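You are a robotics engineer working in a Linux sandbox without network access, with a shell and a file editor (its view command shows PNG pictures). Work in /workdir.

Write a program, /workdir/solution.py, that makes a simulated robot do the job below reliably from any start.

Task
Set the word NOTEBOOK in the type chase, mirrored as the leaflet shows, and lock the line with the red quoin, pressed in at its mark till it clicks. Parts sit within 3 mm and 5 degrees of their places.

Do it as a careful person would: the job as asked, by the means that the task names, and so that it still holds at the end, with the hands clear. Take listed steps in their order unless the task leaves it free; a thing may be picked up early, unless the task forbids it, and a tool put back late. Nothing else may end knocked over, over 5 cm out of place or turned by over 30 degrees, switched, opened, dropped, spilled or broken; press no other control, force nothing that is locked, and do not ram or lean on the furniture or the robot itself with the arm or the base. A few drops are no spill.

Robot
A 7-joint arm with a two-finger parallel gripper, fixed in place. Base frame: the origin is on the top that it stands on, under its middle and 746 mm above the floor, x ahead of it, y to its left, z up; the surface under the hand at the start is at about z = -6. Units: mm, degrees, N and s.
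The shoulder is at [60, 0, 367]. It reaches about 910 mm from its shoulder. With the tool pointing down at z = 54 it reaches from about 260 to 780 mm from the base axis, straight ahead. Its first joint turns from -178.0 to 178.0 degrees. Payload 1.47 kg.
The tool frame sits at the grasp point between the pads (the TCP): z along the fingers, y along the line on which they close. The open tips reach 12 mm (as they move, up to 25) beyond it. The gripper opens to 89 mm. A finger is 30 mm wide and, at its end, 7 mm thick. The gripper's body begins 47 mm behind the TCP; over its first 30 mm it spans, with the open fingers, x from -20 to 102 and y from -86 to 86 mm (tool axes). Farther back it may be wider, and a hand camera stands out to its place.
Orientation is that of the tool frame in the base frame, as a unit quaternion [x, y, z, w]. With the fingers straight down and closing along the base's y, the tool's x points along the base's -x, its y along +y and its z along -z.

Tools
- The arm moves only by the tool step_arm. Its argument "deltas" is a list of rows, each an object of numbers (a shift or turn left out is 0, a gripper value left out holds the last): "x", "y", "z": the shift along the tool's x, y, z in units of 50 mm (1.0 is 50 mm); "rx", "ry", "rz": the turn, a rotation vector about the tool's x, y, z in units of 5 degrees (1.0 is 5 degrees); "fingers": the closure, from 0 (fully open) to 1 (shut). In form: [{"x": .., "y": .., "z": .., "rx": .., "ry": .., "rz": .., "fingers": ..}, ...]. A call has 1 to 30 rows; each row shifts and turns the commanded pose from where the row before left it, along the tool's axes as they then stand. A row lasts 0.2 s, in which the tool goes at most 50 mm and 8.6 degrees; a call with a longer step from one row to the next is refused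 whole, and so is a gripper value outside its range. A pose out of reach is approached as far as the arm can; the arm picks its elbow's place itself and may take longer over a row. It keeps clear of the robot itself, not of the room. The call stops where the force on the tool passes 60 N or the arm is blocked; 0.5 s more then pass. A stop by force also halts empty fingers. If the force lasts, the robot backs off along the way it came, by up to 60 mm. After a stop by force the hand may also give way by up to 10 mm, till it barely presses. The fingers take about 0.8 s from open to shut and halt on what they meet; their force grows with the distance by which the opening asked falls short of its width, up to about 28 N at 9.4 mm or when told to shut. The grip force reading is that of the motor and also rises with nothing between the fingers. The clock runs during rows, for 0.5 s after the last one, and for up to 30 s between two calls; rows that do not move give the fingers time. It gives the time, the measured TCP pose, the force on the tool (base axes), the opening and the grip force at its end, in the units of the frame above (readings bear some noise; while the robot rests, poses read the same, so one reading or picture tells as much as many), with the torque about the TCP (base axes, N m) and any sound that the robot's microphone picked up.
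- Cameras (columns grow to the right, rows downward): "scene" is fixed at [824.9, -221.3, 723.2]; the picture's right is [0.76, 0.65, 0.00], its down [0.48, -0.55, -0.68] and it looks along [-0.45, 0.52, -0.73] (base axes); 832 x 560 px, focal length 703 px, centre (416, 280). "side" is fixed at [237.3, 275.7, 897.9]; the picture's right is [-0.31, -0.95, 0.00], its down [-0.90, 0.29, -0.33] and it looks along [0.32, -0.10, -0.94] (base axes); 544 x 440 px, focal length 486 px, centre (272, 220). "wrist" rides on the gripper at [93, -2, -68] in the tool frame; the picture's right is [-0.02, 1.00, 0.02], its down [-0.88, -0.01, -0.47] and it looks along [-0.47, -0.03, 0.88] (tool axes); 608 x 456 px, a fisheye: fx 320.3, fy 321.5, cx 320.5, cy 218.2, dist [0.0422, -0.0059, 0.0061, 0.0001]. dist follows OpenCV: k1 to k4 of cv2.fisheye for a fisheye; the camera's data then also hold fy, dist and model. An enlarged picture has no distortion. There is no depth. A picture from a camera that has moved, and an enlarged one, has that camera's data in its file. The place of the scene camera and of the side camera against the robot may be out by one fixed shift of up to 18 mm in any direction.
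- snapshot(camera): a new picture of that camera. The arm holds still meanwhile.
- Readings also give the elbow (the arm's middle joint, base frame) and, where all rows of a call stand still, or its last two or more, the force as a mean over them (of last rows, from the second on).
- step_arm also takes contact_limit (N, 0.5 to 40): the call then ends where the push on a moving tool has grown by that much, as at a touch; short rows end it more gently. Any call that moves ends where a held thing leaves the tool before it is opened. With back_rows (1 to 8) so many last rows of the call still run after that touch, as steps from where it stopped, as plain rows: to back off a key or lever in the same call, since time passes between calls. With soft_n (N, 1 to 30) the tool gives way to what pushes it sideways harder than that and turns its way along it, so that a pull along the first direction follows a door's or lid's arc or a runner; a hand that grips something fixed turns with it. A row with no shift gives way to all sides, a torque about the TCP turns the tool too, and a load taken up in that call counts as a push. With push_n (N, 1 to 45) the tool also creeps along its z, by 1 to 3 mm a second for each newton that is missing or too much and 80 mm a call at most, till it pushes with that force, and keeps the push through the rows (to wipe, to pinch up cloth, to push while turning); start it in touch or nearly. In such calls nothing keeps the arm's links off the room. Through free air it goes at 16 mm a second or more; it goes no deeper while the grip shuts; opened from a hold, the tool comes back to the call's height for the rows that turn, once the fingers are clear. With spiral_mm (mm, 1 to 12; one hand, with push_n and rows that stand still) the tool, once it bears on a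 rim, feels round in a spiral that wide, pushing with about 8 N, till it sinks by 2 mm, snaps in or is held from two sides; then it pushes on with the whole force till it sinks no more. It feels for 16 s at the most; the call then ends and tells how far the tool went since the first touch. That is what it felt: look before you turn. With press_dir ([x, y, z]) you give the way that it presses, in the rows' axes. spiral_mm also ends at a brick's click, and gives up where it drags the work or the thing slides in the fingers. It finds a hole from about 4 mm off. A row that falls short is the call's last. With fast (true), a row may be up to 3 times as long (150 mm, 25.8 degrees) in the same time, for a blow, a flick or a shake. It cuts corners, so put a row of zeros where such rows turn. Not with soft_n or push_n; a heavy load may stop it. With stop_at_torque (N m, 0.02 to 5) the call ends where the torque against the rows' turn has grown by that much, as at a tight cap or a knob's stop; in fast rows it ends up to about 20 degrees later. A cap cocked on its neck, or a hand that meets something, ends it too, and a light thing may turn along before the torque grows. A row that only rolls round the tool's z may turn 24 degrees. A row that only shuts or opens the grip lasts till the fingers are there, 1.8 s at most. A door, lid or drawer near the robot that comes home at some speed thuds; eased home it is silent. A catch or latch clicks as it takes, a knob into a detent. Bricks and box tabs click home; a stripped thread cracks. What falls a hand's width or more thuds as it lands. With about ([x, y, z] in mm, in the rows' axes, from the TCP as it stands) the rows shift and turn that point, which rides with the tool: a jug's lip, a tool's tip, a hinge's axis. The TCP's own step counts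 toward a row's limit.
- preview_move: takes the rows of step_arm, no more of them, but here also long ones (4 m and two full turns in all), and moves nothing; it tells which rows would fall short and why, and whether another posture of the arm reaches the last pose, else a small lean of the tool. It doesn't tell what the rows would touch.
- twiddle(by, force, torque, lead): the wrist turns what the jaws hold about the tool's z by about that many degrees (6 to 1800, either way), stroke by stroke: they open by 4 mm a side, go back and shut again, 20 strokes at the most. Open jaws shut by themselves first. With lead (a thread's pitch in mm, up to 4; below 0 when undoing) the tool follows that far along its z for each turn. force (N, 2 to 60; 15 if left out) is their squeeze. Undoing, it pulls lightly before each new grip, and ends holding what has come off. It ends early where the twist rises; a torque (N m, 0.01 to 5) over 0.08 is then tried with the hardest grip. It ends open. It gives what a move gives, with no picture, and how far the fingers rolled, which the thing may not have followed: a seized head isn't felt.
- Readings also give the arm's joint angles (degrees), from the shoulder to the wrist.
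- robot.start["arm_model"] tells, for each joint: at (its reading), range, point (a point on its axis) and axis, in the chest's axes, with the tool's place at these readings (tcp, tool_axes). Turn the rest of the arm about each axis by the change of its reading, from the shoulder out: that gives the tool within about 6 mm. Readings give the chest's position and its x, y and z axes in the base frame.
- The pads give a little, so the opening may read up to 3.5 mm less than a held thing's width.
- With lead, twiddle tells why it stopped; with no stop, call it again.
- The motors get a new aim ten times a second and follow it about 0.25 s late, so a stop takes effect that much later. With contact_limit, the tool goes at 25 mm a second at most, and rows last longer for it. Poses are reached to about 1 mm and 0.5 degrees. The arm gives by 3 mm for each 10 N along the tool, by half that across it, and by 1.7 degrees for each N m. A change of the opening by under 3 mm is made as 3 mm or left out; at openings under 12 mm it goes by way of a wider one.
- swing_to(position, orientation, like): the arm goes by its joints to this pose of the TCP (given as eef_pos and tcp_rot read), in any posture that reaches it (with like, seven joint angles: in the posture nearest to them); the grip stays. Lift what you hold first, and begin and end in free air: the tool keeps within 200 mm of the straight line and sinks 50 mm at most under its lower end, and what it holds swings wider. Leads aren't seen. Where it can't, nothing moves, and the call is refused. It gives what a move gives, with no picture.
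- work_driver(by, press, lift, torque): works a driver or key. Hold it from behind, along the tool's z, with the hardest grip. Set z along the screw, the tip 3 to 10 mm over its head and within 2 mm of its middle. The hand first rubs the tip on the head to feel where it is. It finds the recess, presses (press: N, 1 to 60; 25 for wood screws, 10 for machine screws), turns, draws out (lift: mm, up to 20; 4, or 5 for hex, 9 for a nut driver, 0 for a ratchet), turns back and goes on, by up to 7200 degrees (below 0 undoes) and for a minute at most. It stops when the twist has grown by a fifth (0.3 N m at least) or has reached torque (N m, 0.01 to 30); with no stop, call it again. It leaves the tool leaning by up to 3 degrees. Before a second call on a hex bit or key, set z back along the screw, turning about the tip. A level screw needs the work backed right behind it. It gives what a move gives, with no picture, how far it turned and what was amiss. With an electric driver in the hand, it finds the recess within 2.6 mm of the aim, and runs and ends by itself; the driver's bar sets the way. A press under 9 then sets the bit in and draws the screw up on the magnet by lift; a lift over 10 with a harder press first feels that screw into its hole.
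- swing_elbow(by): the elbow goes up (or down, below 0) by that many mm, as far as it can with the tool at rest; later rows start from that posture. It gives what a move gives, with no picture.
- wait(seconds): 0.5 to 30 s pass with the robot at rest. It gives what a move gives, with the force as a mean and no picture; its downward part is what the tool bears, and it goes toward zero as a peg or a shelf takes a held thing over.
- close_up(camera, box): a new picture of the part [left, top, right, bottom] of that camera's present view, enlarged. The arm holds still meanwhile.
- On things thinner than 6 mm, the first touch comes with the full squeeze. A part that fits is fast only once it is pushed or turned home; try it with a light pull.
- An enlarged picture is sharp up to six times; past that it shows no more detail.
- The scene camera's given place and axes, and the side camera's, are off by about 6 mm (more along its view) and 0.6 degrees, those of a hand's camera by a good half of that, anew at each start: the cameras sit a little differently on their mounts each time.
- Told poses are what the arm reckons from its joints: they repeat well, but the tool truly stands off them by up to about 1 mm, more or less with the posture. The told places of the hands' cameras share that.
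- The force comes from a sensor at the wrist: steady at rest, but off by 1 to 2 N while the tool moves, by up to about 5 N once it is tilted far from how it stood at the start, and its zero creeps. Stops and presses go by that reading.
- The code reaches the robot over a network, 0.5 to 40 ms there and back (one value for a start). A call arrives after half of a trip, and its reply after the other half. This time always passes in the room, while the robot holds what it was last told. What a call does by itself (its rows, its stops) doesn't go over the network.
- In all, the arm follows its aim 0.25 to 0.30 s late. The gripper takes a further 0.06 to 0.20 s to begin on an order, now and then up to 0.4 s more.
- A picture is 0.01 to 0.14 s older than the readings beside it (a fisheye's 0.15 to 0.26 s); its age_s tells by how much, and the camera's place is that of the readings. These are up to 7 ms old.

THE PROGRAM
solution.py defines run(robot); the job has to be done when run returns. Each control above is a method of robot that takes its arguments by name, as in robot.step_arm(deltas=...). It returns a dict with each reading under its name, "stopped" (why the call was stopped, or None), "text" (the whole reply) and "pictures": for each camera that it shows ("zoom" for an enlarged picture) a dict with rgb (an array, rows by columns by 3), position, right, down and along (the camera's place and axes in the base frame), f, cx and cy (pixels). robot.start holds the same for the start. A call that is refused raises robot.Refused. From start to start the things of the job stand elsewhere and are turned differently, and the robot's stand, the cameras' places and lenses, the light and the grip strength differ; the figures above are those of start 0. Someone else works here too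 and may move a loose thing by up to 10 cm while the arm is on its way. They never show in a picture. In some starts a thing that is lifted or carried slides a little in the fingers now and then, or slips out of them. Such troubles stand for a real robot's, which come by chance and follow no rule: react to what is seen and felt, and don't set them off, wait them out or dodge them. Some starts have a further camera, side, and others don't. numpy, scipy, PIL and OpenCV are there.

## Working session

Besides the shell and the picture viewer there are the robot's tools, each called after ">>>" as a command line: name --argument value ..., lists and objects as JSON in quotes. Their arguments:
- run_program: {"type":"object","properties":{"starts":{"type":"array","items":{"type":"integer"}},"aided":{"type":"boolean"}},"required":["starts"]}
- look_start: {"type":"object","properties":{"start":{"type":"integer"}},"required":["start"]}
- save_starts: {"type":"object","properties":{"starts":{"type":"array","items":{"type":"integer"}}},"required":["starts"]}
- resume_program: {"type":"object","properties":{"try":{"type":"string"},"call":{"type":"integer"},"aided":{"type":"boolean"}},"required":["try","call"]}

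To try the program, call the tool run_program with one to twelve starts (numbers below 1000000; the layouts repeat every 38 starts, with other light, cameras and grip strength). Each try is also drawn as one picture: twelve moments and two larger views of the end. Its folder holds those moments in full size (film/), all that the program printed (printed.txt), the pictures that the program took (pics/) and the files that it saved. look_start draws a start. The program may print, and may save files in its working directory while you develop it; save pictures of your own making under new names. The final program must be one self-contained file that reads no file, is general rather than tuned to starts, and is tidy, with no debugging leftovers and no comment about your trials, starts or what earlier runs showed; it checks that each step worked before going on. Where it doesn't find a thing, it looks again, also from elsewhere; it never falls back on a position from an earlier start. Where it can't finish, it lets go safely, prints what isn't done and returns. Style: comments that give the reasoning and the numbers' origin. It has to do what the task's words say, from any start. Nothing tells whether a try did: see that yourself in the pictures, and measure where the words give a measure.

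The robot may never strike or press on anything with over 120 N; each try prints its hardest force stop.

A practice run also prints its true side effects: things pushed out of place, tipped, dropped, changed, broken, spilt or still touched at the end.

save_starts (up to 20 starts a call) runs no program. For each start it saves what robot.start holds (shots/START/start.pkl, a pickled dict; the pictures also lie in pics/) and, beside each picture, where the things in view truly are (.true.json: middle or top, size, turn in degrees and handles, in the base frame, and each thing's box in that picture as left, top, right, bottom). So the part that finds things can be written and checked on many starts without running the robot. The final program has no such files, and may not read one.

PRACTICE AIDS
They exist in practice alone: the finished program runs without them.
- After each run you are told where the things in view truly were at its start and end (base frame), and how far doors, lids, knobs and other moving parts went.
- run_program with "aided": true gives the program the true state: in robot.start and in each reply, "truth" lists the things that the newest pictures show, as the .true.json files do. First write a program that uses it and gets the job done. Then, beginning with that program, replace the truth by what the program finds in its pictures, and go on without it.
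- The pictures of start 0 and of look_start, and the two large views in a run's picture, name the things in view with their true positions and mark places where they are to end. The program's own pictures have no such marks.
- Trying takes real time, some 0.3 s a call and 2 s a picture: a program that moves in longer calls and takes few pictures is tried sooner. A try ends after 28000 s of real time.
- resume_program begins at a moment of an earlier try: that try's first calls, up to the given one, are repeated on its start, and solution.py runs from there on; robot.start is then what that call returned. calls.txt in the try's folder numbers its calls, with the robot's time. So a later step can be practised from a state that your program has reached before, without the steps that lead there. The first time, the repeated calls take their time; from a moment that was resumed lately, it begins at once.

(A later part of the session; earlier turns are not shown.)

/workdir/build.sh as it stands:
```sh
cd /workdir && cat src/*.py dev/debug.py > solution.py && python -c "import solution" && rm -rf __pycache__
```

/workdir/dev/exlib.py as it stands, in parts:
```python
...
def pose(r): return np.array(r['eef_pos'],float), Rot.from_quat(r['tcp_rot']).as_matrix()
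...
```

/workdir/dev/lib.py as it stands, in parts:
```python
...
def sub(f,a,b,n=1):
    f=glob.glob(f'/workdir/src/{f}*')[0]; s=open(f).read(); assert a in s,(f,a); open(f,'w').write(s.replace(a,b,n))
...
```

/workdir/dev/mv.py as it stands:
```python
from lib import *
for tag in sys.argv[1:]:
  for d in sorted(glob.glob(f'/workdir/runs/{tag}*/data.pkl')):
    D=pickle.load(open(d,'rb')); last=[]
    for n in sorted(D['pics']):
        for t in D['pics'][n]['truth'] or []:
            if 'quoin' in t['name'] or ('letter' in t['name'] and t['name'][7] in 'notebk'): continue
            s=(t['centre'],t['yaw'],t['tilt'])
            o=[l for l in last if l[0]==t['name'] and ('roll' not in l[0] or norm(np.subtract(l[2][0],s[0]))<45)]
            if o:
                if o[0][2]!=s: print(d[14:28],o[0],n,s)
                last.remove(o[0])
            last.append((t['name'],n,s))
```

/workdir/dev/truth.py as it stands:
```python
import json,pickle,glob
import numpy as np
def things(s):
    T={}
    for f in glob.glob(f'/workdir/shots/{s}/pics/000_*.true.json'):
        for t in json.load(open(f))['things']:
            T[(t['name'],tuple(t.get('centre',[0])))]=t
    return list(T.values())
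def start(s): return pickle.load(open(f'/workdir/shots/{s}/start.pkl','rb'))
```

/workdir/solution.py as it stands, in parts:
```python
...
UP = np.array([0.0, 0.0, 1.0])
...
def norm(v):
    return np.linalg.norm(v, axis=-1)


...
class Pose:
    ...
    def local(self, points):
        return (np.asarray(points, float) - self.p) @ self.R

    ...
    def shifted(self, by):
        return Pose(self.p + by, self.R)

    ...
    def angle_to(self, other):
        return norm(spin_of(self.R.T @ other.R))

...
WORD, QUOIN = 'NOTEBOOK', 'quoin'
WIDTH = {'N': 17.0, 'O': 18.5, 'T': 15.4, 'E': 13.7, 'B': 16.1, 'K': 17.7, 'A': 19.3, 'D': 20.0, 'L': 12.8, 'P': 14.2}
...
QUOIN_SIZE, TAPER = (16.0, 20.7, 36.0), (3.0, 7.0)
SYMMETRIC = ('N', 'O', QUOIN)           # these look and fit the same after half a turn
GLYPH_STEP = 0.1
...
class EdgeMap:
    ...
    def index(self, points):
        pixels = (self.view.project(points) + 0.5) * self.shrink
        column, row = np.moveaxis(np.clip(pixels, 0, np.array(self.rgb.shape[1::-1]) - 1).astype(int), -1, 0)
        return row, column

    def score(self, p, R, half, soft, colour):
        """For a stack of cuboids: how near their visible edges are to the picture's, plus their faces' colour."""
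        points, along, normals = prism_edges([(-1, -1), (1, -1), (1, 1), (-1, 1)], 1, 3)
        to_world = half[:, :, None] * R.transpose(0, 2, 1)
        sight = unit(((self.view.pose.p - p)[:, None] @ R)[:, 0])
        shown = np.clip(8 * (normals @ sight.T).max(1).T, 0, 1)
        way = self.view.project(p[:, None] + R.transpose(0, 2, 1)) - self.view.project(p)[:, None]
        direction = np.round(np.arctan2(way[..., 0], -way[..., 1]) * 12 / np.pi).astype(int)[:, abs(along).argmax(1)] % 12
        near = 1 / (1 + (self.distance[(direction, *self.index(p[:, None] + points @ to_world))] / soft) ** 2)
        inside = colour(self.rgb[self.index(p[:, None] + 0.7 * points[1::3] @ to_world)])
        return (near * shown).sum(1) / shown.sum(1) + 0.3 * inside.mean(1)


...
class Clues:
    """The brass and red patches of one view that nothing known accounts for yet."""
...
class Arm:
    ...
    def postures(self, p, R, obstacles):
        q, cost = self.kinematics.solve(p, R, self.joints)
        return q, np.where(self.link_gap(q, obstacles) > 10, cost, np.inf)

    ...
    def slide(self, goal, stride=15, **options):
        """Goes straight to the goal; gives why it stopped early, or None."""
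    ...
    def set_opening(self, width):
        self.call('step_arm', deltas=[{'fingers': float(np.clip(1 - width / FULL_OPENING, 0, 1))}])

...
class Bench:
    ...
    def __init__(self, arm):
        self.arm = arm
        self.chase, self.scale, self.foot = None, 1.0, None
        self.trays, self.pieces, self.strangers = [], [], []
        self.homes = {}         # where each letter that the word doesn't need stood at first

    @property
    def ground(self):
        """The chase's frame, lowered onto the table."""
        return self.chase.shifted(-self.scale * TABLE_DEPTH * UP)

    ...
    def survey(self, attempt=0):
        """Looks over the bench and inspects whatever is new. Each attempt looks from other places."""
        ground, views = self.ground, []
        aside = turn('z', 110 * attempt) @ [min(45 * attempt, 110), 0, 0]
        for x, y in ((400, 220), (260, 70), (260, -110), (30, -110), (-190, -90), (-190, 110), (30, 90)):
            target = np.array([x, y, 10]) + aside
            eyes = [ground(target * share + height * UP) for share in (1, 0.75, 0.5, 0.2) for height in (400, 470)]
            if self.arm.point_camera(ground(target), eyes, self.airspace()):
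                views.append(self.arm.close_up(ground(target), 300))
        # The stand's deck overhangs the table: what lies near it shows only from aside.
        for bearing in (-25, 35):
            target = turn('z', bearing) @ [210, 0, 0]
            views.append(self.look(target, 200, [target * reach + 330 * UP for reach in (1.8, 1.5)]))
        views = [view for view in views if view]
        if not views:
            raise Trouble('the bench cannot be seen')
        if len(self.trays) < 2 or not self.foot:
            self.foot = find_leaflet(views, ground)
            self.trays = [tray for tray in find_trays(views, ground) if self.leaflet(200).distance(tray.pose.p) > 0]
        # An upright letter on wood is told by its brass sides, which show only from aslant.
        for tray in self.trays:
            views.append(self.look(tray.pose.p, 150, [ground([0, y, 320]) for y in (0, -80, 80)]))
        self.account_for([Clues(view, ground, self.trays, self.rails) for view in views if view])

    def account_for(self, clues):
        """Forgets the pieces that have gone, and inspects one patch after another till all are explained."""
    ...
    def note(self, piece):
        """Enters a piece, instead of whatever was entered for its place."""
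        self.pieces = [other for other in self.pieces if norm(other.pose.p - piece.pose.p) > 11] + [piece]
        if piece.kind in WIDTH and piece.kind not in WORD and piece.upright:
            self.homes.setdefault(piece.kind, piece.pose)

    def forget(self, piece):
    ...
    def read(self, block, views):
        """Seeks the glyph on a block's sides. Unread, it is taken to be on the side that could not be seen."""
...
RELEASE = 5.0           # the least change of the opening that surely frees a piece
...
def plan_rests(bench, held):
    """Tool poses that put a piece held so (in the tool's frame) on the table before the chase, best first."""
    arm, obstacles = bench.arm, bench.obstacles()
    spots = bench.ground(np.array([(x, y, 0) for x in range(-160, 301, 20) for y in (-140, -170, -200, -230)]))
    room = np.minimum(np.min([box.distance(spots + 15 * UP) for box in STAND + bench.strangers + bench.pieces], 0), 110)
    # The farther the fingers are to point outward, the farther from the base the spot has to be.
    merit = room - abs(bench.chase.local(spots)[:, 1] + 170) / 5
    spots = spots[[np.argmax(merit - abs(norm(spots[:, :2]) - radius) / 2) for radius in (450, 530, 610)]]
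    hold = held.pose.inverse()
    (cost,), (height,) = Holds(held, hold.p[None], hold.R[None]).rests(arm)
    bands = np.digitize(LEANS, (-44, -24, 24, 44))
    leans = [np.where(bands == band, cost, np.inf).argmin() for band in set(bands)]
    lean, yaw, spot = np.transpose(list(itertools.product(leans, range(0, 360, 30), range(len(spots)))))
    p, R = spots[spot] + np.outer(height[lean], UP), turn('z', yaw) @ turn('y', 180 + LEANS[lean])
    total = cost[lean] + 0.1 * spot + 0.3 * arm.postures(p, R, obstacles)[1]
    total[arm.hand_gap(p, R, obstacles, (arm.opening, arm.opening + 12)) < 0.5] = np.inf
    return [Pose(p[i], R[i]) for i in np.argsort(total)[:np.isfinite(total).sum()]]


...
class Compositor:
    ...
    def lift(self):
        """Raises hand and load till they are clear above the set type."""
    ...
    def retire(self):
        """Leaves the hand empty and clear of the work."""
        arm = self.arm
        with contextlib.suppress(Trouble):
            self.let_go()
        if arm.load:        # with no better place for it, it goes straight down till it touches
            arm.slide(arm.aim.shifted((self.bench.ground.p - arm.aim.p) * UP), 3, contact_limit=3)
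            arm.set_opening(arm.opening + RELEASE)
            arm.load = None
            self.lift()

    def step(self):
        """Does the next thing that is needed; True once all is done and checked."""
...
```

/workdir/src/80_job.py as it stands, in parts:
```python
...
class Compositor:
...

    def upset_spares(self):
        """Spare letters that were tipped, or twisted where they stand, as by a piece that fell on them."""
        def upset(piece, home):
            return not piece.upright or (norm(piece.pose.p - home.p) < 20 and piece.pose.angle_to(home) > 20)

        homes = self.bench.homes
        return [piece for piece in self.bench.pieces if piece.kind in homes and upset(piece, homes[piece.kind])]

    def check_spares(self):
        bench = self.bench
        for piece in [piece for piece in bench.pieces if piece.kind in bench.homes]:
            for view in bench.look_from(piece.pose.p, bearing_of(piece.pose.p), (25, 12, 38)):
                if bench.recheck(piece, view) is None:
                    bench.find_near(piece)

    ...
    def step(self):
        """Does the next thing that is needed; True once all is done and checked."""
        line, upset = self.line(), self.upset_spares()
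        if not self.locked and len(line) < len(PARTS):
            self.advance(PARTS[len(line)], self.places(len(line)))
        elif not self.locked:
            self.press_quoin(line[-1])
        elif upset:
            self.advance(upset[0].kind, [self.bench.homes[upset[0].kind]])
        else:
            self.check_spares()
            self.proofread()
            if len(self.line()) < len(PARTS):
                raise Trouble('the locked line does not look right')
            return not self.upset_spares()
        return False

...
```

```bash
cd /workdir/dev; for s in 3010 3013; do echo == $s; awk '/> press_quoin/{f=1} f' ../runs/029_start$s/log.txt | grep -v "^  #\|^= load\|^= again" | cut -c1-130 | head -42; done; python mv.py 02 | grep -v "^029" | cut -c1-170 | tail
```

```text
== 3010
> press_quoin quoin at [-72.8   0.4   9.7] yaw -179.8 tilt 0
> pick D at [-166.7   62.3  -14.6] yaw -0.5 tilt 0
= plan 78 cost 2.03 table piece in tool [-0.  -0.  23.9] area [206.5] open 31.7 lean 0 skew 0 cpu 2.2
> pick L at [-166.8   -1.5  -15.6] yaw -0.0 tilt 0
= plan 77 cost 2.11 table piece in tool [ 4.   0.  26.2] area [201.2] open 24.6 lean 10 skew 0 cpu 2.1
> check_spares
> inspect [-166.7   62.3  -14.6] False
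= fit 4 2 0.41 L at [-154.6   65.5  -20.5] yaw 91.0 tilt 5 
= fit 4 3 0.39 L at [-156.    65.8  -22.3] yaw 93.2 tilt 5 
= fit 4 4 0.36 L at [-155.9   66.5  -24.5] yaw 90.8 tilt 1 
< inspect None
! TROUBLE in check_spares Trouble('D is not where it should be')
> let_go
> proofread
> survey 1
> inspect [-179.2  -82.1  -22.2] False
= fit 0 2 0.0 None 
= fit 4 3 0.31 L at [-182.2  -92.2  -24.7] yaw 85.2 tilt 4 
= fit 0 3 0.0 None 
= fit 0 4 0.0 None 
= fit 0 5 0.0 None 
= fit 1 5 0.79 None at [-178.2  -79.8  -23.9] yaw 164.5 tilt 178 
< inspect None at [-178.3  -80.3  -23.7] yaw 164.3 tilt 180
> inspect [-217.4  130.1  -22.2] False
= fit 0 2 0.0 None 
= fit 0 3 0.0 None 
= fit 4 3 0.08 L at [-216.4  131.7  -25.7] yaw 66.9 tilt 90 
= fit 4 4 0.23 L at [-216.3  131.9  -25.3] yaw 67.6 tilt 89 
= fit 9 5 0.89 D at [-216.   131.1  -24.9] yaw 70.3 tilt 90 
< inspect D at [-216.   131.1  -24.9] yaw 70.3 tilt 90
< survey (['A', 'P', 'N', 'O', 'T', 'E', 'B', 'O', 'O', 'K', 'quoin', None, 'D'], [(array([429.8, 276.2, -35.2]), array([ 45.,  45
> pick D at [-216.   131.1  -24.9] yaw 70.3 tilt 90
= plan 69 cost 2.41 table piece in tool [ 5.   0.  25.4] area [169.7] open 30.6 lean 40 skew 0 cpu 1.8
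> put_down
> check_spares
> proofread
real 780 cpu 108
== 3013
> press_quoin quoin at [-69.  -0.   9.] yaw -0.4 tilt 0
> pick D at [-165.4   61.   -12.5] yaw -1.7 tilt 0
= plan 79 cost 2.06 table piece in tool [ 0.   0.  23.9] area [190.] open 30.8 lean 0 skew 0 cpu 1.9
> pick L at [-166.5   -1.7  -12.6] yaw -0.1 tilt 0
= plan 77 cost 2.03 table piece in tool [ 0.   0.  25.4] area [222.] open 24.6 lean 0 skew 0 cpu 2.1
> check_spares
> inspect [-165.4   61.   -12.5] False
= fit 0 2 0.0 None 
= fit 0 3 0.0 None 
= fit 0 4 0.0 None 
< inspect None
! TROUBLE in check_spares Trouble('D is not where it should be')
> let_go
> proofread
> survey 4
> inspect [-193.3  -79.3  -19.8] False
= fit 0 2 0.0 None 
= fit 0 3 0.0 None 
= fit 4 3 0.8 L at [-195.3  -83.5  -25.3] yaw 103.2 tilt 90 TRUE l err [ 0.1 -1.2  0.4] tilt 90
= fit 12 3 0.8 L at [-195.3  -83.5  -25.3] yaw 103.3 tilt 90 TRUE l err [ 0.1 -1.2  0.4] tilt 90
= fit 5 4 0.82 L at [-195.4  -82.9  -25.8] yaw 172.5 tilt 88 TRUE l err [ 0.1 -0.6 -0.1] tilt 90
= fit 15 4 0.8 L at [-194.9  -83.   -25.4] yaw 156.0 tilt 88 TRUE l err [ 0.6 -0.7  0.3] tilt 90
< inspect L at [-194.8  -83.   -25.5] yaw 92.1 tilt 90
> inspect [-208.6   26.5  -11.8] False
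= fit 0 2 0.0 None 
= fit 0 3 0.0 None 
= fit 0 3 0.0 None 
= fit 0 4 0.0 None 
= fit 0 5 0.0 None 
= fit 1 5 0.74 None at [-207.3   26.8  -11.3] yaw 20.9 tilt 179 TRUE d err [-0.2  0.7 -0.6] tilt 180
< inspect None at [-207.4   26.8  -11.4] yaw 20.9 tilt 180
< survey (['A', 'P', 'N', 'O', 'T', 'E', 'B', 'O', 'O', 'K', 'quoin', 'L', None], [(array([453.8, 264.3, -32.8]), array([ 45.,  45
> pick L at [-194.8  -83.   -25.5] yaw 92.1 tilt 90
= plan 75 cost 3.14 table piece in tool [-3.   0.  25.4] area [115.7] open 33.4 lean 15 skew 0 cpu 1.4
> put_down
> check_spares
> proofread
real 926 cpu 117
020_start2032/ ('letter d type', 265, ([284.0, 276.0, 15.0], 2.0, 0)) 272 ([440.0, 219.0, 72.0], -87.0, 4)
020_start2032/ ('letter d type', 272, ([440.0, 219.0, 72.0], -87.0, 4)) 276 ([447.0, 44.0, 72.0], -119.0, 3)
020_start2032/ ('letter d type', 276, ([447.0, 44.0, 72.0], -119.0, 3)) 280 ([447.0, 44.0, 73.0], -119.0, 3)
020_start2032/ ('letter d type', 280, ([447.0, 44.0, 73.0], -119.0, 3)) 287 ([445.0, 47.0, 5.0], -124.0, 0)
020_start2032/ ('letter d type', 338, ([445.0, 47.0, 5.0], -124.0, 0)) 345 ([441.0, 218.0, 72.0], -87.0, 0)
020_start2032/ ('letter d type', 345, ([441.0, 218.0, 72.0], -87.0, 0)) 355 ([439.0, 219.0, 28.0], -88.0, 0)
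021_start2001/ ('leaflet', 216, ([371.0, 580.0, 134.0], 0.0, 0)) 225 ([370.0, 582.0, 134.0], 0.0, 0)
021_start2027/ ('stamping foil roll', 113, ([835.0, 345.0, 51.0], 39.0, 0)) 121 ([844.0, 348.0, 51.0], 38.0, 0)
```

```bash
cd /workdir/dev; cat > e9.py <<'E'
from lib import *
sub('40','''SYMMETRIC = (''','''SPARES = [letter for letter in WIDTH if letter not in WORD]
SYMMETRIC = (''')
sub('40','''        direction = np.round(np.arctan2(way[..., 0], -way[..., 1]) * 12 / np.pi).astype(int)[:, abs(along).argmax(1)] % 12
''','''        direction = np.round(np.arctan2(way[..., 0], -way[..., 1]) * 12 / np.pi).astype(int) % 12
        direction = direction[:, abs(along).argmax(1)]
''')
sub('60','''        self.homes = {}         # where each letter that the word doesn't need stood at first
''','''        self.at_first = []      # the pieces as they were before any was handled
''')
sub('60','''        if piece.kind in WIDTH and piece.kind not in WORD and piece.upright:
            self.homes.setdefault(piece.kind, piece.pose)
''','''        for i, first in enumerate(self.at_first):
            if piece.kind != first.kind and piece.upright and norm(piece.pose.p - first.pose.p) < 3:
                self.at_first[i] = piece        # it had been misread
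''')
sub('60','''        self.account_for([Clues(view, ground, self.trays, self.rails) for view in views if view])
''','''        self.account_for([Clues(view, ground, self.trays, self.rails) for view in views if view])
        self.at_first = self.at_first or list(self.pieces)
''')
s=open('/workdir/src/80_job.py').read()
a=s.index('    def upset_spares'); b=s.index('    def check_spares')
s=s[:a]+'''    def upset_spares(self):
        """Spare letters, as they stood at first, that have been knocked from there, as by a piece that fell."""
        def still_there(first):
            return any(piece.kind == first.kind and norm(piece.pose.p - first.pose.p) < 40
                       and piece.pose.angle_to(first.pose) < 25 for piece in self.bench.pieces)

        return [spare for spare in self.bench.at_first if spare.kind in SPARES and spare.upright and not still_there(spare)]

'''+s[b:]
open('/workdir/src/80_job.py','w').write(s)
sub('80','''        return [spare for spare in self.bench.at_first if spare.kind in SPARES and spare.upright and not still_there(spare)]
''','''        spares = [piece for piece in self.bench.at_first if piece.kind in SPARES and piece.upright]
        return [spare for spare in spares if not still_there(spare)]
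''')
sub('80','if piece.kind in bench.homes]','if piece.kind in SPARES]')
sub('80','[self.bench.homes[upset[0].kind]]','[upset[0].pose]')
E
python e9.py; cd ..; grep -n homes src/*.py; sed -n '/^_pq=/,$p' solution.py > dev/spare_hack.py; sh build.sh; echo >> solution.py; cat dev/spare_hack.py >> solution.py
```

```text
(no output)
```

>>> run_program --starts '[3010,3004,3013]' --aided true

```text
start 3010: the program ran to its end; ended at 875 s after 675 calls; force stops 0; side effects: none; picture: runs/030_start3010/film.png
truly, at the start (base frame, mm): letter n type middle [453.0, 251.0, 11.0], turned 100.0 degrees; letter o type middle [665.0, 195.0, 21.0], turned -2.0 degrees; letter t type middle [712.0, 129.0, 21.0], turned -2.0 degrees; letter e type middle [186.0, 144.0, 21.0], turned -2.0 degrees; letter b type middle [232.0, 177.0, 21.0], turned 132.0 degrees; letter o type middle [728.0, 358.0, 11.0], turned -61.0 degrees; letter o type middle [601.0, 96.0, 21.0], turned -163.0 degrees; letter k type middle [213.0, 83.0, 10.0], turned -31.0 degrees; locking quoin middle [515.0, 291.0, 8.0], turned 73.0 degrees; leaflet middle [467.0, 426.0, 126.0], turned -1.0 degrees; letter d type middle [284.0, 205.0, 20.0], turned -2.0 degrees; letter l type middle [282.0, 141.0, 20.0], turned -2.0 degrees; letter a type middle [188.0, 208.0, 21.0], turned -2.0 degrees; letter p type middle [664.0, 131.0, 21.0], turned -2.0 degrees
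truly, at the end (base frame, mm): letter n type middle [522.0, 137.0, 35.0], turned 178.0 degrees; letter o type middle [434.0, 139.0, 35.0], turned -2.0 degrees; letter t type middle [485.0, 137.0, 35.0], turned -2.0 degrees; letter e type middle [469.0, 139.0, 35.0], turned -2.0 degrees; letter b type middle [453.0, 139.0, 35.0], turned -2.0 degrees; letter o type middle [414.0, 140.0, 35.0], turned 178.0 degrees; letter o type middle [503.0, 137.0, 35.0], turned 178.0 degrees; letter k type middle [394.0, 140.0, 35.0], turned -2.0 degrees; locking quoin middle [375.0, 141.0, 42.0], turned -1.0 degrees; letter l type middle [282.0, 142.0, 20.0], turned -2.0 degrees; letter d type middle [283.0, 206.0, 20.0], turned -2.0 degrees; letter a type middle [188.0, 208.0, 21.0], turned -2.0 degrees; letter p type middle [664.0, 131.0, 21.0], turned -2.0 degrees; leaflet middle [467.0, 426.0, 126.0], turned -1.0 degrees
Looking again: D is not where it should be.
NOTEBOOK is set and the quoin has clicked home.

start 3004: the program ran to its end; ended at 830 s after 644 calls; force stops 0; side effects: none; picture: runs/030_start3004/film.png
truly, at the start (base frame, mm): letter n type middle [473.0, -180.0, 5.0], turned -71.0 degrees; letter o type middle [587.0, -302.0, 15.0], turned 106.0 degrees; letter t type middle [444.0, -526.0, 5.0], turned -96.0 degrees; letter e type middle [222.0, -62.0, 15.0], turned -39.0 degrees; letter b type middle [338.0, 8.0, 5.0], turned 2.0 degrees; letter o type middle [657.0, -364.0, 15.0], turned 142.0 degrees; letter o type middle [456.0, -346.0, 7.0], turned 137.0 degrees; letter k type middle [262.0, -72.0, 15.0], turned -52.0 degrees; locking quoin middle [413.0, -133.0, 1.0], turned -33.0 degrees; leaflet middle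 [615.0, -60.0, 127.0], turned -43.0 degrees; letter d type middle [308.0, -78.0, 15.0], turned -43.0 degrees; letter p type middle [542.0, -385.0, 16.0], turned -43.0 degrees; letter l type middle [264.0, -124.0, 15.0], turned -43.0 degrees; letter a type middle [238.0, -12.0, 14.0], turned -43.0 degrees; stamping foil roll middle [876.0, -278.0, 50.0], turned -55.0 degrees
truly, at the end (base frame, mm): letter n type middle [438.0, -285.0, 28.0], turned -43.0 degrees; letter o type middle [377.0, -228.0, 28.0], turned 137.0 degrees; letter t type middle [412.0, -261.0, 28.0], turned -43.0 degrees; letter e type middle [402.0, -250.0, 28.0], turned -43.0 degrees; letter b type middle [390.0, -240.0, 28.0], turned -43.0 degrees; letter o type middle [364.0, -215.0, 28.0], turned 137.0 degrees; letter o type middle [425.0, -273.0, 28.0], turned 137.0 degrees; letter k type middle [350.0, -202.0, 28.0], turned -43.0 degrees; locking quoin middle [336.0, -189.0, 34.0], turned 137.0 degrees; letter d type middle [308.0, -77.0, 15.0], turned -43.0 degrees; letter l type middle [265.0, -124.0, 15.0], turned -43.0 degrees; leaflet middle [615.0, -60.0, 127.0], turned -43.0 degrees; letter a type middle [238.0, -12.0, 14.0], turned -43.0 degrees; letter p type middle [542.0, -385.0, 16.0], turned -43.0 degrees
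Looking again: D is not where it should be.
NOTEBOOK is set and the quoin has clicked home.

start 3013: the program ran to its end; ended at 935 s after 726 calls; force stops 0; side effects: none; picture: runs/030_start3013/film.png
truly, at the start (base frame, mm): letter n type middle [649.0, 322.0, 4.0], turned -48.0 degrees; letter o type middle [698.0, 302.0, 4.0], turned 69.0 degrees; letter t type middle [723.0, 219.0, 14.0], turned -95.0 degrees; letter e type middle [245.0, 231.0, 14.0], turned 3.0 degrees; letter b type middle [282.0, 333.0, 1.0], turned 176.0 degrees; letter o type middle [765.0, 377.0, 4.0], turned 128.0 degrees; letter o type middle [624.0, 218.0, 14.0], turned 130.0 degrees; letter k type middle [251.0, 84.0, 4.0], turned -92.0 degrees; locking quoin middle [428.0, 286.0, 1.0], turned 18.0 degrees
truly, at the end (base frame, mm): letter n type middle [542.0, 195.0, 26.0], turned -3.0 degrees; letter o type middle [460.0, 198.0, 26.0], turned 178.0 degrees; letter t type middle [507.0, 196.0, 26.0], turned -3.0 degrees; letter e type middle [492.0, 196.0, 26.0], turned -3.0 degrees; letter b type middle [477.0, 197.0, 26.0], turned -3.0 degrees; letter o type middle [441.0, 198.0, 26.0], turned 178.0 degrees; letter o type middle [524.0, 195.0, 26.0], turned 177.0 degrees; letter k type middle [422.0, 199.0, 26.0], turned -2.0 degrees; locking quoin middle [404.0, 200.0, 33.0], turned 178.0 degrees; letter l type middle [307.0, 203.0, 14.0], turned -3.0 degrees; letter d type middle [309.0, 265.0, 14.0], turned -4.0 degrees; letter a type middle [213.0, 271.0, 14.0], turned -3.0 degrees; letter p type middle [686.0, 185.0, 14.0], turned -10.0 degrees; leaflet middle [511.0, 483.0, 128.0], turned -2.0 degrees
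Looking again: O slipped out of the fingers.
Looking again: D is not where it should be.
NOTEBOOK is set and the quoin has clicked home.
```

```bash
cd /workdir/dev; cat > e10.py <<'E'
from lib import *
sub('70','for y in (-140, -170, -200, -230)]))','for y in (-150, -180, -210)]))')
sub('70','''    # The farther the fingers are to point outward, the farther from the base the spot has to be.
    merit = room - abs(bench.chase.local(spots)[:, 1] + 170) / 5
''','''    merit = room + bench.chase.local(spots)[:, 1] / 5       # away from the table's front edge
    # The farther the fingers are to point outward, the farther from the base the spot has to be.
''')
sub('70','''    total = cost[lean] + 0.1 * spot + 0.3 * arm.postures(p, R, obstacles)[1]
''','''    crosswise = abs(R[:, :, 2] @ bench.chase.R[:, 1])       # along the bench there is more room for a tumbling piece
    total = cost[lean] + 0.1 * spot + 0.3 * (crosswise + arm.postures(p, R, obstacles)[1])
''')
sub('80','''        if arm.load:        # with no better place for it, it goes straight down till it touches
            arm.slide(arm.aim.shifted((self.bench.ground.p - arm.aim.p) * UP), 3, contact_limit=3)
            arm.set_opening(arm.opening + RELEASE)
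            arm.load = None
            self.lift()
''','''        if arm.load:        # with no better place for it, it goes straight down till it touches
            with contextlib.suppress(Trouble):
                arm.slide(arm.aim.shifted((self.bench.ground.p - arm.aim.p) * UP), 3, contact_limit=3)
                arm.set_opening(arm.opening + RELEASE)
                arm.load = None
                self.lift()
''')
E
python e10.py; cd ..; sh build.sh; awk 'length>120{print FILENAME":"FNR": "length}' src/*.py; python -m pyflakes solution.py 2>&1 | head
```

```text
python3.13: No module named pyflakes
```

>>> run_program --starts '[3014,3015,3016,3017,3018,3019,3020,3021,3022,3023,3024,3025]' --aided true

```text
start 3014: the program ran to its end; ended at 544 s after 410 calls; force stops 0; side effects: none; picture: runs/031_start3014/film.png
truly, at the start (base frame, mm): letter n type middle [575.0, 274.0, 17.0], turned 77.0 degrees; letter o type middle [630.0, 242.0, 17.0], turned -4.0 degrees; letter t type middle [678.0, 207.0, 17.0], turned -9.0 degrees; letter e type middle [148.0, 213.0, 17.0], turned -4.0 degrees; letter b type middle [201.0, 274.0, 17.0], turned -4.0 degrees; letter o type middle [746.0, 184.0, 7.0], turned 59.0 degrees; letter o type middle [458.0, 26.0, 7.0], turned -166.0 degrees; letter k type middle [196.0, 146.0, 7.0], turned 72.0 degrees; locking quoin middle [459.0, 336.0, 3.0], turned 110.0 degrees; letter p type middle [625.0, 178.0, 16.0], turned -4.0 degrees; letter l type middle [248.0, 206.0, 17.0], turned -10.0 degrees; letter d type middle [249.0, 270.0, 17.0], turned -4.0 degrees; leaflet middle [464.0, 476.0, 126.0], turned -7.0 degrees; letter a type middle [153.0, 277.0, 17.0], turned -4.0 degrees
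truly, at the end (base frame, mm): letter n type middle [481.0, 191.0, 30.0], turned 176.0 degrees; letter o type middle [397.0, 197.0, 30.0], turned -4.0 degrees; letter t type middle [445.0, 193.0, 30.0], turned -4.0 degrees; letter e type middle [430.0, 195.0, 30.0], turned -4.0 degrees; letter b type middle [415.0, 196.0, 30.0], turned -4.0 degrees; letter o type middle [378.0, 198.0, 30.0], turned -4.0 degrees; letter o type middle [462.0, 192.0, 30.0], turned 176.0 degrees; letter k type middle [359.0, 200.0, 30.0], turned -4.0 degrees; locking quoin middle [340.0, 201.0, 36.0], turned 176.0 degrees; letter l type middle [248.0, 206.0, 17.0], turned -10.0 degrees; letter d type middle [249.0, 270.0, 17.0], turned -4.0 degrees; letter a type middle [153.0, 277.0, 17.0], turned -4.0 degrees; letter p type middle [625.0, 178.0, 16.0], turned -4.0 degrees; leaflet middle [464.0, 476.0, 126.0], turned -7.0 degrees
NOTEBOOK is set and the quoin has clicked home.

start 3015: the program ran to its end; ended at 660 s after 490 calls; force stops 0; side effects: none; picture: runs/031_start3015/film.png
truly, at the start (base frame, mm): letter n type middle [586.0, 156.0, 6.0], turned -81.0 degrees; letter o type middle [607.0, 274.0, 6.0], turned -72.0 degrees; letter t type middle [659.0, 172.0, 6.0], turned 103.0 degrees; letter e type middle [200.0, -52.0, 6.0], turned -31.0 degrees; letter b type middle [194.0, 145.0, 16.0], turned -6.0 degrees; letter o type middle [731.0, 172.0, 6.0], turned -23.0 degrees; letter o type middle [536.0, 18.0, 16.0], turned 62.0 degrees; letter k type middle [196.0, 20.0, 4.0], turned 64.0 degrees; locking quoin middle [430.0, 146.0, 3.0], turned -40.0 degrees; leaflet middle [342.0, 356.0, 125.0], turned -5.0 degrees; letter p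 type middle [614.0, 36.0, 16.0], turned -6.0 degrees; letter d type middle [242.0, 140.0, 16.0], turned -6.0 degrees; letter l type middle [235.0, 76.0, 15.0], turned -6.0 degrees; letter a type middle [146.0, 150.0, 16.0], turned -6.0 degrees
truly, at the end (base frame, mm): letter n type middle [471.0, 52.0, 29.0], turned 174.0 degrees; letter o type middle [387.0, 62.0, 29.0], turned -6.0 degrees; letter t type middle [435.0, 56.0, 29.0], turned -6.0 degrees; letter e type middle [420.0, 58.0, 29.0], turned -6.0 degrees; letter b type middle [405.0, 60.0, 29.0], turned -6.0 degrees; letter o type middle [368.0, 64.0, 29.0], turned -6.0 degrees; letter o type middle [453.0, 54.0, 29.0], turned -6.0 degrees; letter k type middle [349.0, 66.0, 29.0], turned -6.0 degrees; locking quoin middle [330.0, 68.0, 36.0], turned -6.0 degrees; letter d type middle [242.0, 140.0, 16.0], turned -6.0 degrees; letter l type middle [235.0, 76.0, 15.0], turned -6.0 degrees; leaflet middle [342.0, 356.0, 125.0], turned -5.0 degrees; letter p type middle [614.0, 36.0, 16.0], turned -6.0 degrees; letter a type middle [146.0, 150.0, 16.0], turned -6.0 degrees
NOTEBOOK is set and the quoin has clicked home.

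start 3016: the program ran to its end; ended at 651 s after 488 calls; force stops 0; side effects: none; picture: runs/031_start3016/film.png
truly, at the start (base frame, mm): letter n type middle [399.0, -480.0, 2.0], turned 119.0 degrees; letter o type middle [476.0, -539.0, 5.0], turned -31.0 degrees; letter t type middle [283.0, -660.0, 4.0], turned 111.0 degrees; letter e type middle [283.0, -118.0, 15.0], turned -83.0 degrees; letter b type middle [418.0, -132.0, 2.0], turned -108.0 degrees; letter o type middle [501.0, -664.0, 5.0], turned -110.0 degrees; letter o type middle [309.0, -520.0, 15.0], turned -101.0 degrees; letter k type middle [320.0, -161.0, 15.0], turned -86.0 degrees; locking quoin middle [428.0, -368.0, 2.0], turned -80.0 degrees; letter p type middle [338.0, -593.0, 17.0], turned -83.0 degrees; letter l type middle [294.0, -213.0, 15.0], turned -83.0 degrees; letter d type middle [358.0, -206.0, 16.0], turned -83.0 degrees; leaflet middle [592.0, -366.0, 124.0], turned -80.0 degrees; letter a type middle [347.0, -110.0, 16.0], turned -83.0 degrees
truly, at the end (base frame, mm): letter n type middle [323.0, -443.0, 26.0], turned 97.0 degrees; letter o type middle [314.0, -366.0, 26.0], turned -83.0 degrees; letter t type middle [319.0, -410.0, 26.0], turned -83.0 degrees; letter e type middle [317.0, -396.0, 26.0], turned -83.0 degrees; letter b type middle [316.0, -382.0, 26.0], turned -83.0 degrees; letter o type middle [312.0, -349.0, 26.0], turned 97.0 degrees; letter o type middle [321.0, -426.0, 26.0], turned -83.0 degrees; letter k type middle [310.0, -331.0, 26.0], turned -83.0 degrees; locking quoin middle [308.0, -314.0, 32.0], turned 97.0 degrees; letter l type middle [294.0, -213.0, 15.0], turned -83.0 degrees; letter d type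 middle [358.0, -206.0, 16.0], turned -83.0 degrees; letter a type middle [347.0, -110.0, 16.0], turned -83.0 degrees; leaflet middle [592.0, -366.0, 124.0], turned -80.0 degrees; letter p type middle [338.0, -593.0, 17.0], turned -83.0 degrees
NOTEBOOK is set and the quoin has clicked home.

start 3017: the program ran to its end; ended at 576 s after 431 calls; force stops 0; side effects: none; picture: runs/031_start3017/film.png
truly, at the start (base frame, mm): letter n type middle [641.0, -104.0, 10.0], turned 170.0 degrees; letter o type middle [695.0, -247.0, 20.0], turned -46.0 degrees; letter t type middle [587.0, -303.0, 10.0], turned -172.0 degrees; letter e type middle [338.0, 44.0, 20.0], turned -44.0 degrees; letter b type middle [493.0, 62.0, 9.0], turned 145.0 degrees; letter o type middle [792.0, -254.0, 20.0], turned 21.0 degrees; letter o type middle [544.0, -336.0, 10.0], turned -170.0 degrees; letter k type middle [402.0, 33.0, 20.0], turned -149.0 degrees; locking quoin middle [526.0, -6.0, 6.0], turned 41.0 degrees; letter l type middle [408.0, -22.0, 20.0], turned -44.0 degrees; letter d type middle [452.0, 24.0, 19.0], turned -44.0 degrees; leaflet middle [753.0, -5.0, 140.0], turned -41.0 degrees; letter p type middle [683.0, -287.0, 21.0], turned -44.0 degrees; letter a type middle [383.0, 91.0, 20.0], turned -44.0 degrees
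truly, at the end (base frame, mm): letter n type middle [576.0, -182.0, 31.0], turned 136.0 degrees; letter o type middle [564.0, -170.0, 31.0], turned -44.0 degrees; letter t type middle [553.0, -158.0, 31.0], turned -44.0 degrees; letter e type middle [542.0, -149.0, 31.0], turned -44.0 degrees; letter b type middle [532.0, -139.0, 31.0], turned -44.0 degrees; letter o type middle [507.0, -115.0, 31.0], turned 136.0 degrees; letter o type middle [520.0, -127.0, 31.0], turned 136.0 degrees; letter k type middle [494.0, -103.0, 31.0], turned -44.0 degrees; locking quoin middle [482.0, -91.0, 37.0], turned 136.0 degrees; leaflet middle [753.0, -5.0, 140.0], turned -41.0 degrees; letter d type middle [452.0, 24.0, 19.0], turned -44.0 degrees; letter l type middle [408.0, -22.0, 20.0], turned -44.0 degrees; letter p type middle [683.0, -287.0, 21.0], turned -44.0 degrees; letter a type middle [383.0, 91.0, 20.0], turned -44.0 degrees
NOTEBOOK is set and the quoin has clicked home.

start 3018: the program ran to its end; ended at 575 s after 434 calls; force stops 0; side effects: none; picture: runs/031_start3018/film.png
truly, at the start (base frame, mm): letter n type middle [539.0, -91.0, 1.0], turned -160.0 degrees; letter o type middle [546.0, -181.0, 11.0], turned 57.0 degrees; letter t type middle [625.0, -277.0, 11.0], turned -36.0 degrees; letter e type middle [181.0, -165.0, 1.0], turned 120.0 degrees; letter b type middle [306.0, 89.0, 1.0], turned -117.0 degrees; letter o type middle [633.0, -124.0, 1.0], turned 10.0 degrees; letter o type middle [478.0, -158.0, 11.0], turned 133.0 degrees; letter k type middle [277.0, 44.0, 11.0], turned -47.0 degrees; locking quoin middle [477.0, -63.0, -2.0], turned 10.0 degrees; letter l type middle [272.0, -35.0, 13.0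], turned -39.0 degrees; letter d type middle [313.0, 15.0, 13.0], turned -39.0 degrees; letter p type middle [567.0, -277.0, 11.0], turned -39.0 degrees; letter a type middle [238.0, 76.0, 12.0], turned -39.0 degrees
truly, at the end (base frame, mm): letter n type middle [452.0, -180.0, 22.0], turned 141.0 degrees; letter o type middle [439.0, -169.0, 22.0], turned -39.0 degrees; letter t type middle [427.0, -159.0, 22.0], turned -39.0 degrees; letter e type middle [416.0, -150.0, 22.0], turned -39.0 degrees; letter b type middle [405.0, -141.0, 22.0], turned -39.0 degrees; letter o type middle [379.0, -120.0, 22.0], turned -39.0 degrees; letter o type middle [392.0, -131.0, 22.0], turned 141.0 degrees; letter k type middle [366.0, -109.0, 22.0], turned -39.0 degrees; locking quoin middle [352.0, -98.0, 28.0], turned 140.0 degrees; letter d type middle [313.0, 15.0, 13.0], turned -39.0 degrees; letter l type middle [272.0, -35.0, 13.0], turned -39.0 degrees; leaflet middle [547.0, 120.0, 124.0], turned -40.0 degrees; letter p type middle [567.0, -277.0, 11.0], turned -39.0 degrees; letter a type middle [238.0, 76.0, 12.0], turned -39.0 degrees
NOTEBOOK is set and the quoin has clicked home.

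start 3019: the program ran to its end; ended at 540 s after 412 calls; force stops 0; side effects: none; picture: runs/031_start3019/film.png
truly, at the start (base frame, mm): letter n type middle [634.0, -94.0, 14.0], turned 61.0 degrees; letter o type middle [718.0, -138.0, 4.0], turned 101.0 degrees; letter t type middle [666.0, -369.0, 4.0], turned -161.0 degrees; letter e type middle [319.0, 106.0, 14.0], turned 37.0 degrees; letter b type middle [395.0, 240.0, 4.0], turned 112.0 degrees; letter o type middle [782.0, -187.0, 4.0], turned -137.0 degrees; letter o type middle [442.0, -160.0, 4.0], turned 111.0 degrees; letter k type middle [278.0, 111.0, 14.0], turned 134.0 degrees; locking quoin middle [537.0, 27.0, 0.0], turned 120.0 degrees; letter p type middle [622.0, -218.0, 15.0], turned -44.0 degrees; letter l type middle [347.0, 44.0, 14.0], turned -53.0 degrees; letter d type middle [390.0, 92.0, 16.0], turned -44.0 degrees
truly, at the end (base frame, mm): letter n type middle [513.0, -112.0, 24.0], turned -44.0 degrees; letter o type middle [458.0, -59.0, 24.0], turned 136.0 degrees; letter t type middle [490.0, -90.0, 24.0], turned -44.0 degrees; letter e type middle [480.0, -80.0, 24.0], turned -44.0 degrees; letter b type middle [470.0, -71.0, 24.0], turned -44.0 degrees; letter o type middle [446.0, -47.0, 24.0], turned -44.0 degrees; letter o type middle [501.0, -100.0, 24.0], turned 136.0 degrees; letter k type middle [434.0, -36.0, 24.0], turned -44.0 degrees; locking quoin middle [422.0, -24.0, 30.0], turned 136.0 degrees; letter d type middle [390.0, 92.0, 16.0], turned -44.0 degrees; letter l type middle [347.0, 44.0, 14.0], turned -53.0 degrees; leaflet middle [644.0, 142.0, 126.0], turned -44.0 degrees; letter p type middle [622.0, -218.0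, 15.0], turned -44.0 degrees; letter a type middle [321.0, 159.0, 15.0], turned -44.0 degrees
NOTEBOOK is set and the quoin has clicked home.

start 3020: the program ran to its end; ended at 560 s after 425 calls; force stops 0; side effects: none; picture: runs/031_start3020/film.png
truly, at the start (base frame, mm): letter n type middle [236.0, 274.0, 16.0], turned -179.0 degrees; letter o type middle [687.0, 319.0, 16.0], turned -85.0 degrees; letter t type middle [703.0, 60.0, 6.0], turned 112.0 degrees; letter e type middle [222.0, 236.0, 16.0], turned 5.0 degrees; letter b type middle [646.0, 323.0, 16.0], turned 143.0 degrees; letter o type middle [741.0, 305.0, 16.0], turned -67.0 degrees; letter o type middle [589.0, 235.0, 16.0], turned -19.0 degrees; letter k type middle [309.0, 96.0, 6.0], turned -47.0 degrees; locking quoin middle [507.0, 355.0, 3.0], turned -168.0 degrees; letter l type middle [282.0, 213.0, 17.0], turned 2.0 degrees; letter d type middle [284.0, 275.0, 15.0], turned 2.0 degrees; letter a type middle [188.0, 272.0, 16.0], turned 2.0 degrees; letter p type middle [668.0, 225.0, 16.0], turned 2.0 degrees; leaflet middle [401.0, 482.0, 119.0], turned 4.0 degrees
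truly, at the end (base frame, mm): letter n type middle [522.0, 222.0, 29.0], turned -178.0 degrees; letter o type middle [439.0, 219.0, 29.0], turned 2.0 degrees; letter t type middle [487.0, 220.0, 29.0], turned 2.0 degrees; letter e type middle [472.0, 220.0, 29.0], turned 2.0 degrees; letter b type middle [457.0, 219.0, 29.0], turned 2.0 degrees; letter o type middle [420.0, 218.0, 29.0], turned 2.0 degrees; letter o type middle [504.0, 221.0, 29.0], turned 2.0 degrees; letter k type middle [402.0, 218.0, 29.0], turned 2.0 degrees; locking quoin middle [383.0, 217.0, 35.0], turned -178.0 degrees; letter l type middle [282.0, 213.0, 17.0], turned 2.0 degrees; letter d type middle [284.0, 275.0, 15.0], turned 2.0 degrees; letter a type middle [188.0, 272.0, 16.0], turned 2.0 degrees; leaflet middle [401.0, 482.0, 119.0], turned 4.0 degrees; letter p type middle [668.0, 225.0, 16.0], turned 2.0 degrees
NOTEBOOK is set and the quoin has clicked home.

start 3021: the program ran to its end; ended at 550 s after 401 calls; force stops 0; side effects: none; picture: runs/031_start3021/film.png
truly, at the start (base frame, mm): letter n type middle [606.0, 204.0, 17.0], turned 48.0 degrees; letter o type middle [573.0, 255.0, 7.0], turned -25.0 degrees; letter t type middle [742.0, 138.0, 17.0], turned 141.0 degrees; letter e type middle [212.0, 146.0, 17.0], turned -133.0 degrees; letter b type middle [239.0, 184.0, 17.0], turned -2.0 degrees; letter o type middle [719.0, 198.0, 17.0], turned 34.0 degrees; letter o type middle [545.0, 101.0, 16.0], turned -19.0 degrees; letter k type middle [259.0, -78.0, 7.0], turned -50.0 degrees; locking quoin middle [419.0, 216.0, 3.0], turned 178.0 degrees; letter p type middle [667.0, 106.0, 17.0], turned -2.0 degrees
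truly, at the end (base frame, mm): letter n type middle [515.0, 113.0, 27.0], turned -2.0 degrees; letter o type middle [439.0, 116.0, 27.0], turned 178.0 degrees; letter t type middle [483.0, 115.0, 27.0], turned -2.0 degrees; letter e type middle [469.0, 115.0, 27.0], turned -2.0 degrees; letter b type middle [455.0, 115.0, 27.0], turned -2.0 degrees; letter o type middle [422.0, 116.0, 27.0], turned -2.0 degrees; letter o type middle [498.0, 114.0, 27.0], turned 178.0 degrees; letter k type middle [405.0, 117.0, 27.0], turned -2.0 degrees; locking quoin middle [388.0, 117.0, 33.0], turned -2.0 degrees; letter l type middle [285.0, 119.0, 17.0], turned -2.0 degrees; letter d type middle [287.0, 183.0, 17.0], turned -2.0 degrees; leaflet middle [461.0, 399.0, 138.0], turned -2.0 degrees; letter a type middle [191.0, 186.0, 18.0], turned -2.0 degrees; letter p type middle [667.0, 106.0, 17.0], turned -2.0 degrees
NOTEBOOK is set and the quoin has clicked home.

start 3022: the program ran to its end; ended at 688 s after 505 calls; force stops 0; side effects: none; picture: runs/031_start3022/film.png
truly, at the start (base frame, mm): letter n type middle [516.0, -268.0, 13.0], turned -44.0 degrees; letter o type middle [599.0, -253.0, 2.0], turned -64.0 degrees; letter t type middle [402.0, -431.0, 3.0], turned 42.0 degrees; letter e type middle [164.0, -131.0, 3.0], turned 89.0 degrees; letter b type middle [305.0, 60.0, 3.0], turned -108.0 degrees; letter o type middle [510.0, -486.0, 3.0], turned -7.0 degrees; letter o type middle [431.0, -307.0, 13.0], turned 45.0 degrees; letter k type middle [174.0, -102.0, 1.0], turned -161.0 degrees; locking quoin middle [487.0, -194.0, 0.0], turned 108.0 degrees; leaflet middle [517.0, 25.0, 118.0], turned -52.0 degrees;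 letter p type middle [500.0, -347.0, 14.0], turned -47.0 degrees; letter d type middle [289.0, -22.0, 13.0], turned -47.0 degrees; letter l type middle [242.0, -66.0, 14.0], turned -47.0 degrees; letter a type middle [224.0, 48.0, 14.0], turned -47.0 degrees
truly, at the end (base frame, mm): letter n type middle [399.0, -235.0, 24.0], turned -47.0 degrees; letter o type middle [347.0, -178.0, 24.0], turned 133.0 degrees; letter t type middle [377.0, -211.0, 24.0], turned -47.0 degrees; letter e type middle [368.0, -200.0, 24.0], turned -47.0 degrees; letter b type middle [359.0, -190.0, 24.0], turned -47.0 degrees; letter o type middle [336.0, -165.0, 24.0], turned -47.0 degrees; letter o type middle [388.0, -222.0, 24.0], turned 133.0 degrees; letter k type middle [324.0, -153.0, 24.0], turned -47.0 degrees; locking quoin middle [313.0, -140.0, 30.0], turned -47.0 degrees; letter d type middle [289.0, -22.0, 13.0], turned -47.0 degrees; letter l type middle [242.0, -66.0, 14.0], turned -47.0 degrees; leaflet middle [517.0, 25.0, 118.0], turned -52.0 degrees; letter p type middle [500.0, -347.0, 14.0], turned -47.0 degrees; letter a type middle [224.0, 48.0, 14.0], turned -47.0 degrees
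NOTEBOOK is set and the quoin has clicked home.

start 3023: the program ran to its end; ended at 665 s after 500 calls; force stops 0; side effects: none; picture: runs/031_start3023/film.png
truly, at the start (base frame, mm): letter n type middle [508.0, 208.0, -2.0], turned 110.0 degrees; letter o type middle [610.0, 188.0, 12.0], turned 1.0 degrees; letter t type middle [664.0, 148.0, 12.0], turned 91.0 degrees; letter e type middle [194.0, 147.0, 12.0], turned -12.0 degrees; letter b type middle [317.0, 186.0, 2.0], turned -115.0 degrees; letter o type middle [750.0, 191.0, 2.0], turned 59.0 degrees; letter o type middle [492.0, 19.0, 2.0], turned 133.0 degrees; letter k type middle [185.0, 83.0, 12.0], turned 93.0 degrees; locking quoin middle [367.0, 238.0, -2.0], turned -25.0 degrees; letter p type middle [611.0, 125.0, 12.0], turned 1.0 degrees; letter l type middle [229.0, 119.0, 12.0], turned 1.0 degrees; letter d type middle [228.0, 183.0, 12.0], turned 1.0 degrees
truly, at the end (base frame, mm): letter n type middle [462.0, 124.0, 23.0], turned -179.0 degrees; letter o type middle [382.0, 123.0, 23.0], turned 1.0 degrees; letter t type middle [428.0, 124.0, 23.0], turned 1.0 degrees; letter e type middle [414.0, 123.0, 23.0], turned 1.0 degrees; letter b type middle [399.0, 124.0, 23.0], turned 1.0 degrees; letter o type middle [364.0, 123.0, 23.0], turned -179.0 degrees; letter o type middle [445.0, 124.0, 23.0], turned -179.0 degrees; letter k type middle [346.0, 123.0, 23.0], turned 1.0 degrees; locking quoin middle [329.0, 122.0, 29.0], turned -179.0 degrees; letter l type middle [229.0, 119.0, 12.0], turned 1.0 degrees; letter d type middle [228.0, 183.0, 12.0], turned 1.0 degrees; leaflet middle [383.0, 395.0, 127.0], turned 3.0 degrees; letter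 a type middle [132.0, 182.0, 11.0], turned 1.0 degrees; letter p type middle [611.0, 125.0, 12.0], turned 1.0 degrees
Looking again: the fingers did not shut squarely on O.
NOTEBOOK is set and the quoin has clicked home.

start 3024: the program ran to its end; ended at 580 s after 434 calls; force stops 0; side effects: none; picture: runs/031_start3024/film.png
truly, at the start (base frame, mm): letter n type middle [530.0, 351.0, 4.0], turned -97.0 degrees; letter o type middle [627.0, 254.0, 14.0], turned -7.0 degrees; letter t type middle [747.0, 295.0, 4.0], turned 21.0 degrees; letter e type middle [145.0, 249.0, 14.0], turned -7.0 degrees; letter b type middle [188.0, 397.0, 4.0], turned 155.0 degrees; letter o type middle [699.0, 354.0, 4.0], turned 7.0 degrees; letter o type middle [578.0, 169.0, 14.0], turned -108.0 degrees; letter k type middle [181.0, 92.0, 4.0], turned -97.0 degrees; locking quoin middle [429.0, 291.0, 0.0], turned 139.0 degrees; letter p type middle [619.0, 191.0, 14.0], turned -7.0 degrees
truly, at the end (base frame, mm): letter n type middle [471.0, 211.0, 25.0], turned -7.0 degrees; letter o type middle [393.0, 220.0, 25.0], turned -7.0 degrees; letter t type middle [438.0, 215.0, 25.0], turned -7.0 degrees; letter e type middle [424.0, 217.0, 25.0], turned -7.0 degrees; letter b type middle [410.0, 218.0, 25.0], turned -7.0 degrees; letter o type middle [376.0, 222.0, 25.0], turned 173.0 degrees; letter o type middle [454.0, 213.0, 25.0], turned 173.0 degrees; letter k type middle [359.0, 225.0, 25.0], turned -7.0 degrees; locking quoin middle [342.0, 227.0, 31.0], turned 173.0 degrees; letter p type middle [619.0, 191.0, 14.0], turned -7.0 degrees; letter l type middle [237.0, 237.0, 15.0], turned -18.0 degrees; letter d type middle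 [248.0, 301.0, 14.0], turned -7.0 degrees; letter a type middle [153.0, 312.0, 14.0], turned -7.0 degrees; leaflet middle [431.0, 504.0, 133.0], turned -8.0 degrees
NOTEBOOK is set and the quoin has clicked home.

start 3025: the program ran to its end; ended at 596 s after 454 calls; force stops 0; side effects: none; picture: runs/031_start3025/film.png
truly, at the start (base frame, mm): letter n type middle [513.0, 449.0, 10.0], turned 20.0 degrees; letter o type middle [650.0, 396.0, 20.0], turned 96.0 degrees; letter t type middle [706.0, 337.0, 20.0], turned -70.0 degrees; letter e type middle [183.0, 267.0, 20.0], turned 4.0 degrees; letter b type middle [227.0, 428.0, 10.0], turned -62.0 degrees; letter o type middle [691.0, 458.0, 10.0], turned -124.0 degrees; letter o type middle [578.0, 333.0, 20.0], turned 96.0 degrees; letter k type middle [231.0, 271.0, 20.0], turned 4.0 degrees; locking quoin middle [445.0, 396.0, 6.0], turned 106.0 degrees; letter l type middle [279.0, 275.0, 19.0], turned 4.0 degrees; letter d type middle [274.0, 339.0, 20.0], turned 4.0 degrees; letter a type middle [178.0, 331.0, 20.0], turned 4.0 degrees; leaflet middle [438.0, 572.0, 127.0], turned 5.0 degrees; letter p type middle [660.0, 304.0, 20.0], turned 4.0 degrees
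truly, at the end (base frame, mm): letter n type middle [519.0, 295.0, 34.0], turned 4.0 degrees; letter o type middle [431.0, 288.0, 34.0], turned 4.0 degrees; letter t type middle [481.0, 292.0, 34.0], turned 4.0 degrees; letter e type middle [466.0, 291.0, 34.0], turned 4.0 degrees; letter b type middle [449.0, 290.0, 34.0], turned 4.0 degrees; letter o type middle [411.0, 287.0, 34.0], turned 4.0 degrees; letter o type middle [500.0, 293.0, 34.0], turned -176.0 degrees; letter k type middle [391.0, 285.0, 34.0], turned 4.0 degrees; locking quoin middle [372.0, 284.0, 41.0], turned -176.0 degrees; letter l type middle [279.0, 275.0, 19.0], turned 4.0 degrees; letter d type middle [274.0, 339.0, 20.0], turned 4.0 degrees; letter a type middle [178.0, 331.0, 20.0], turned 4.0 degrees; leaflet middle [438.0, 572.0, 127.0], turned 5.0 degrees; letter p type middle [660.0, 304.0, 20.0], turned 4.0 degrees
Looking again: quoin slipped out of the fingers.
NOTEBOOK is set and the quoin has clicked home.
```

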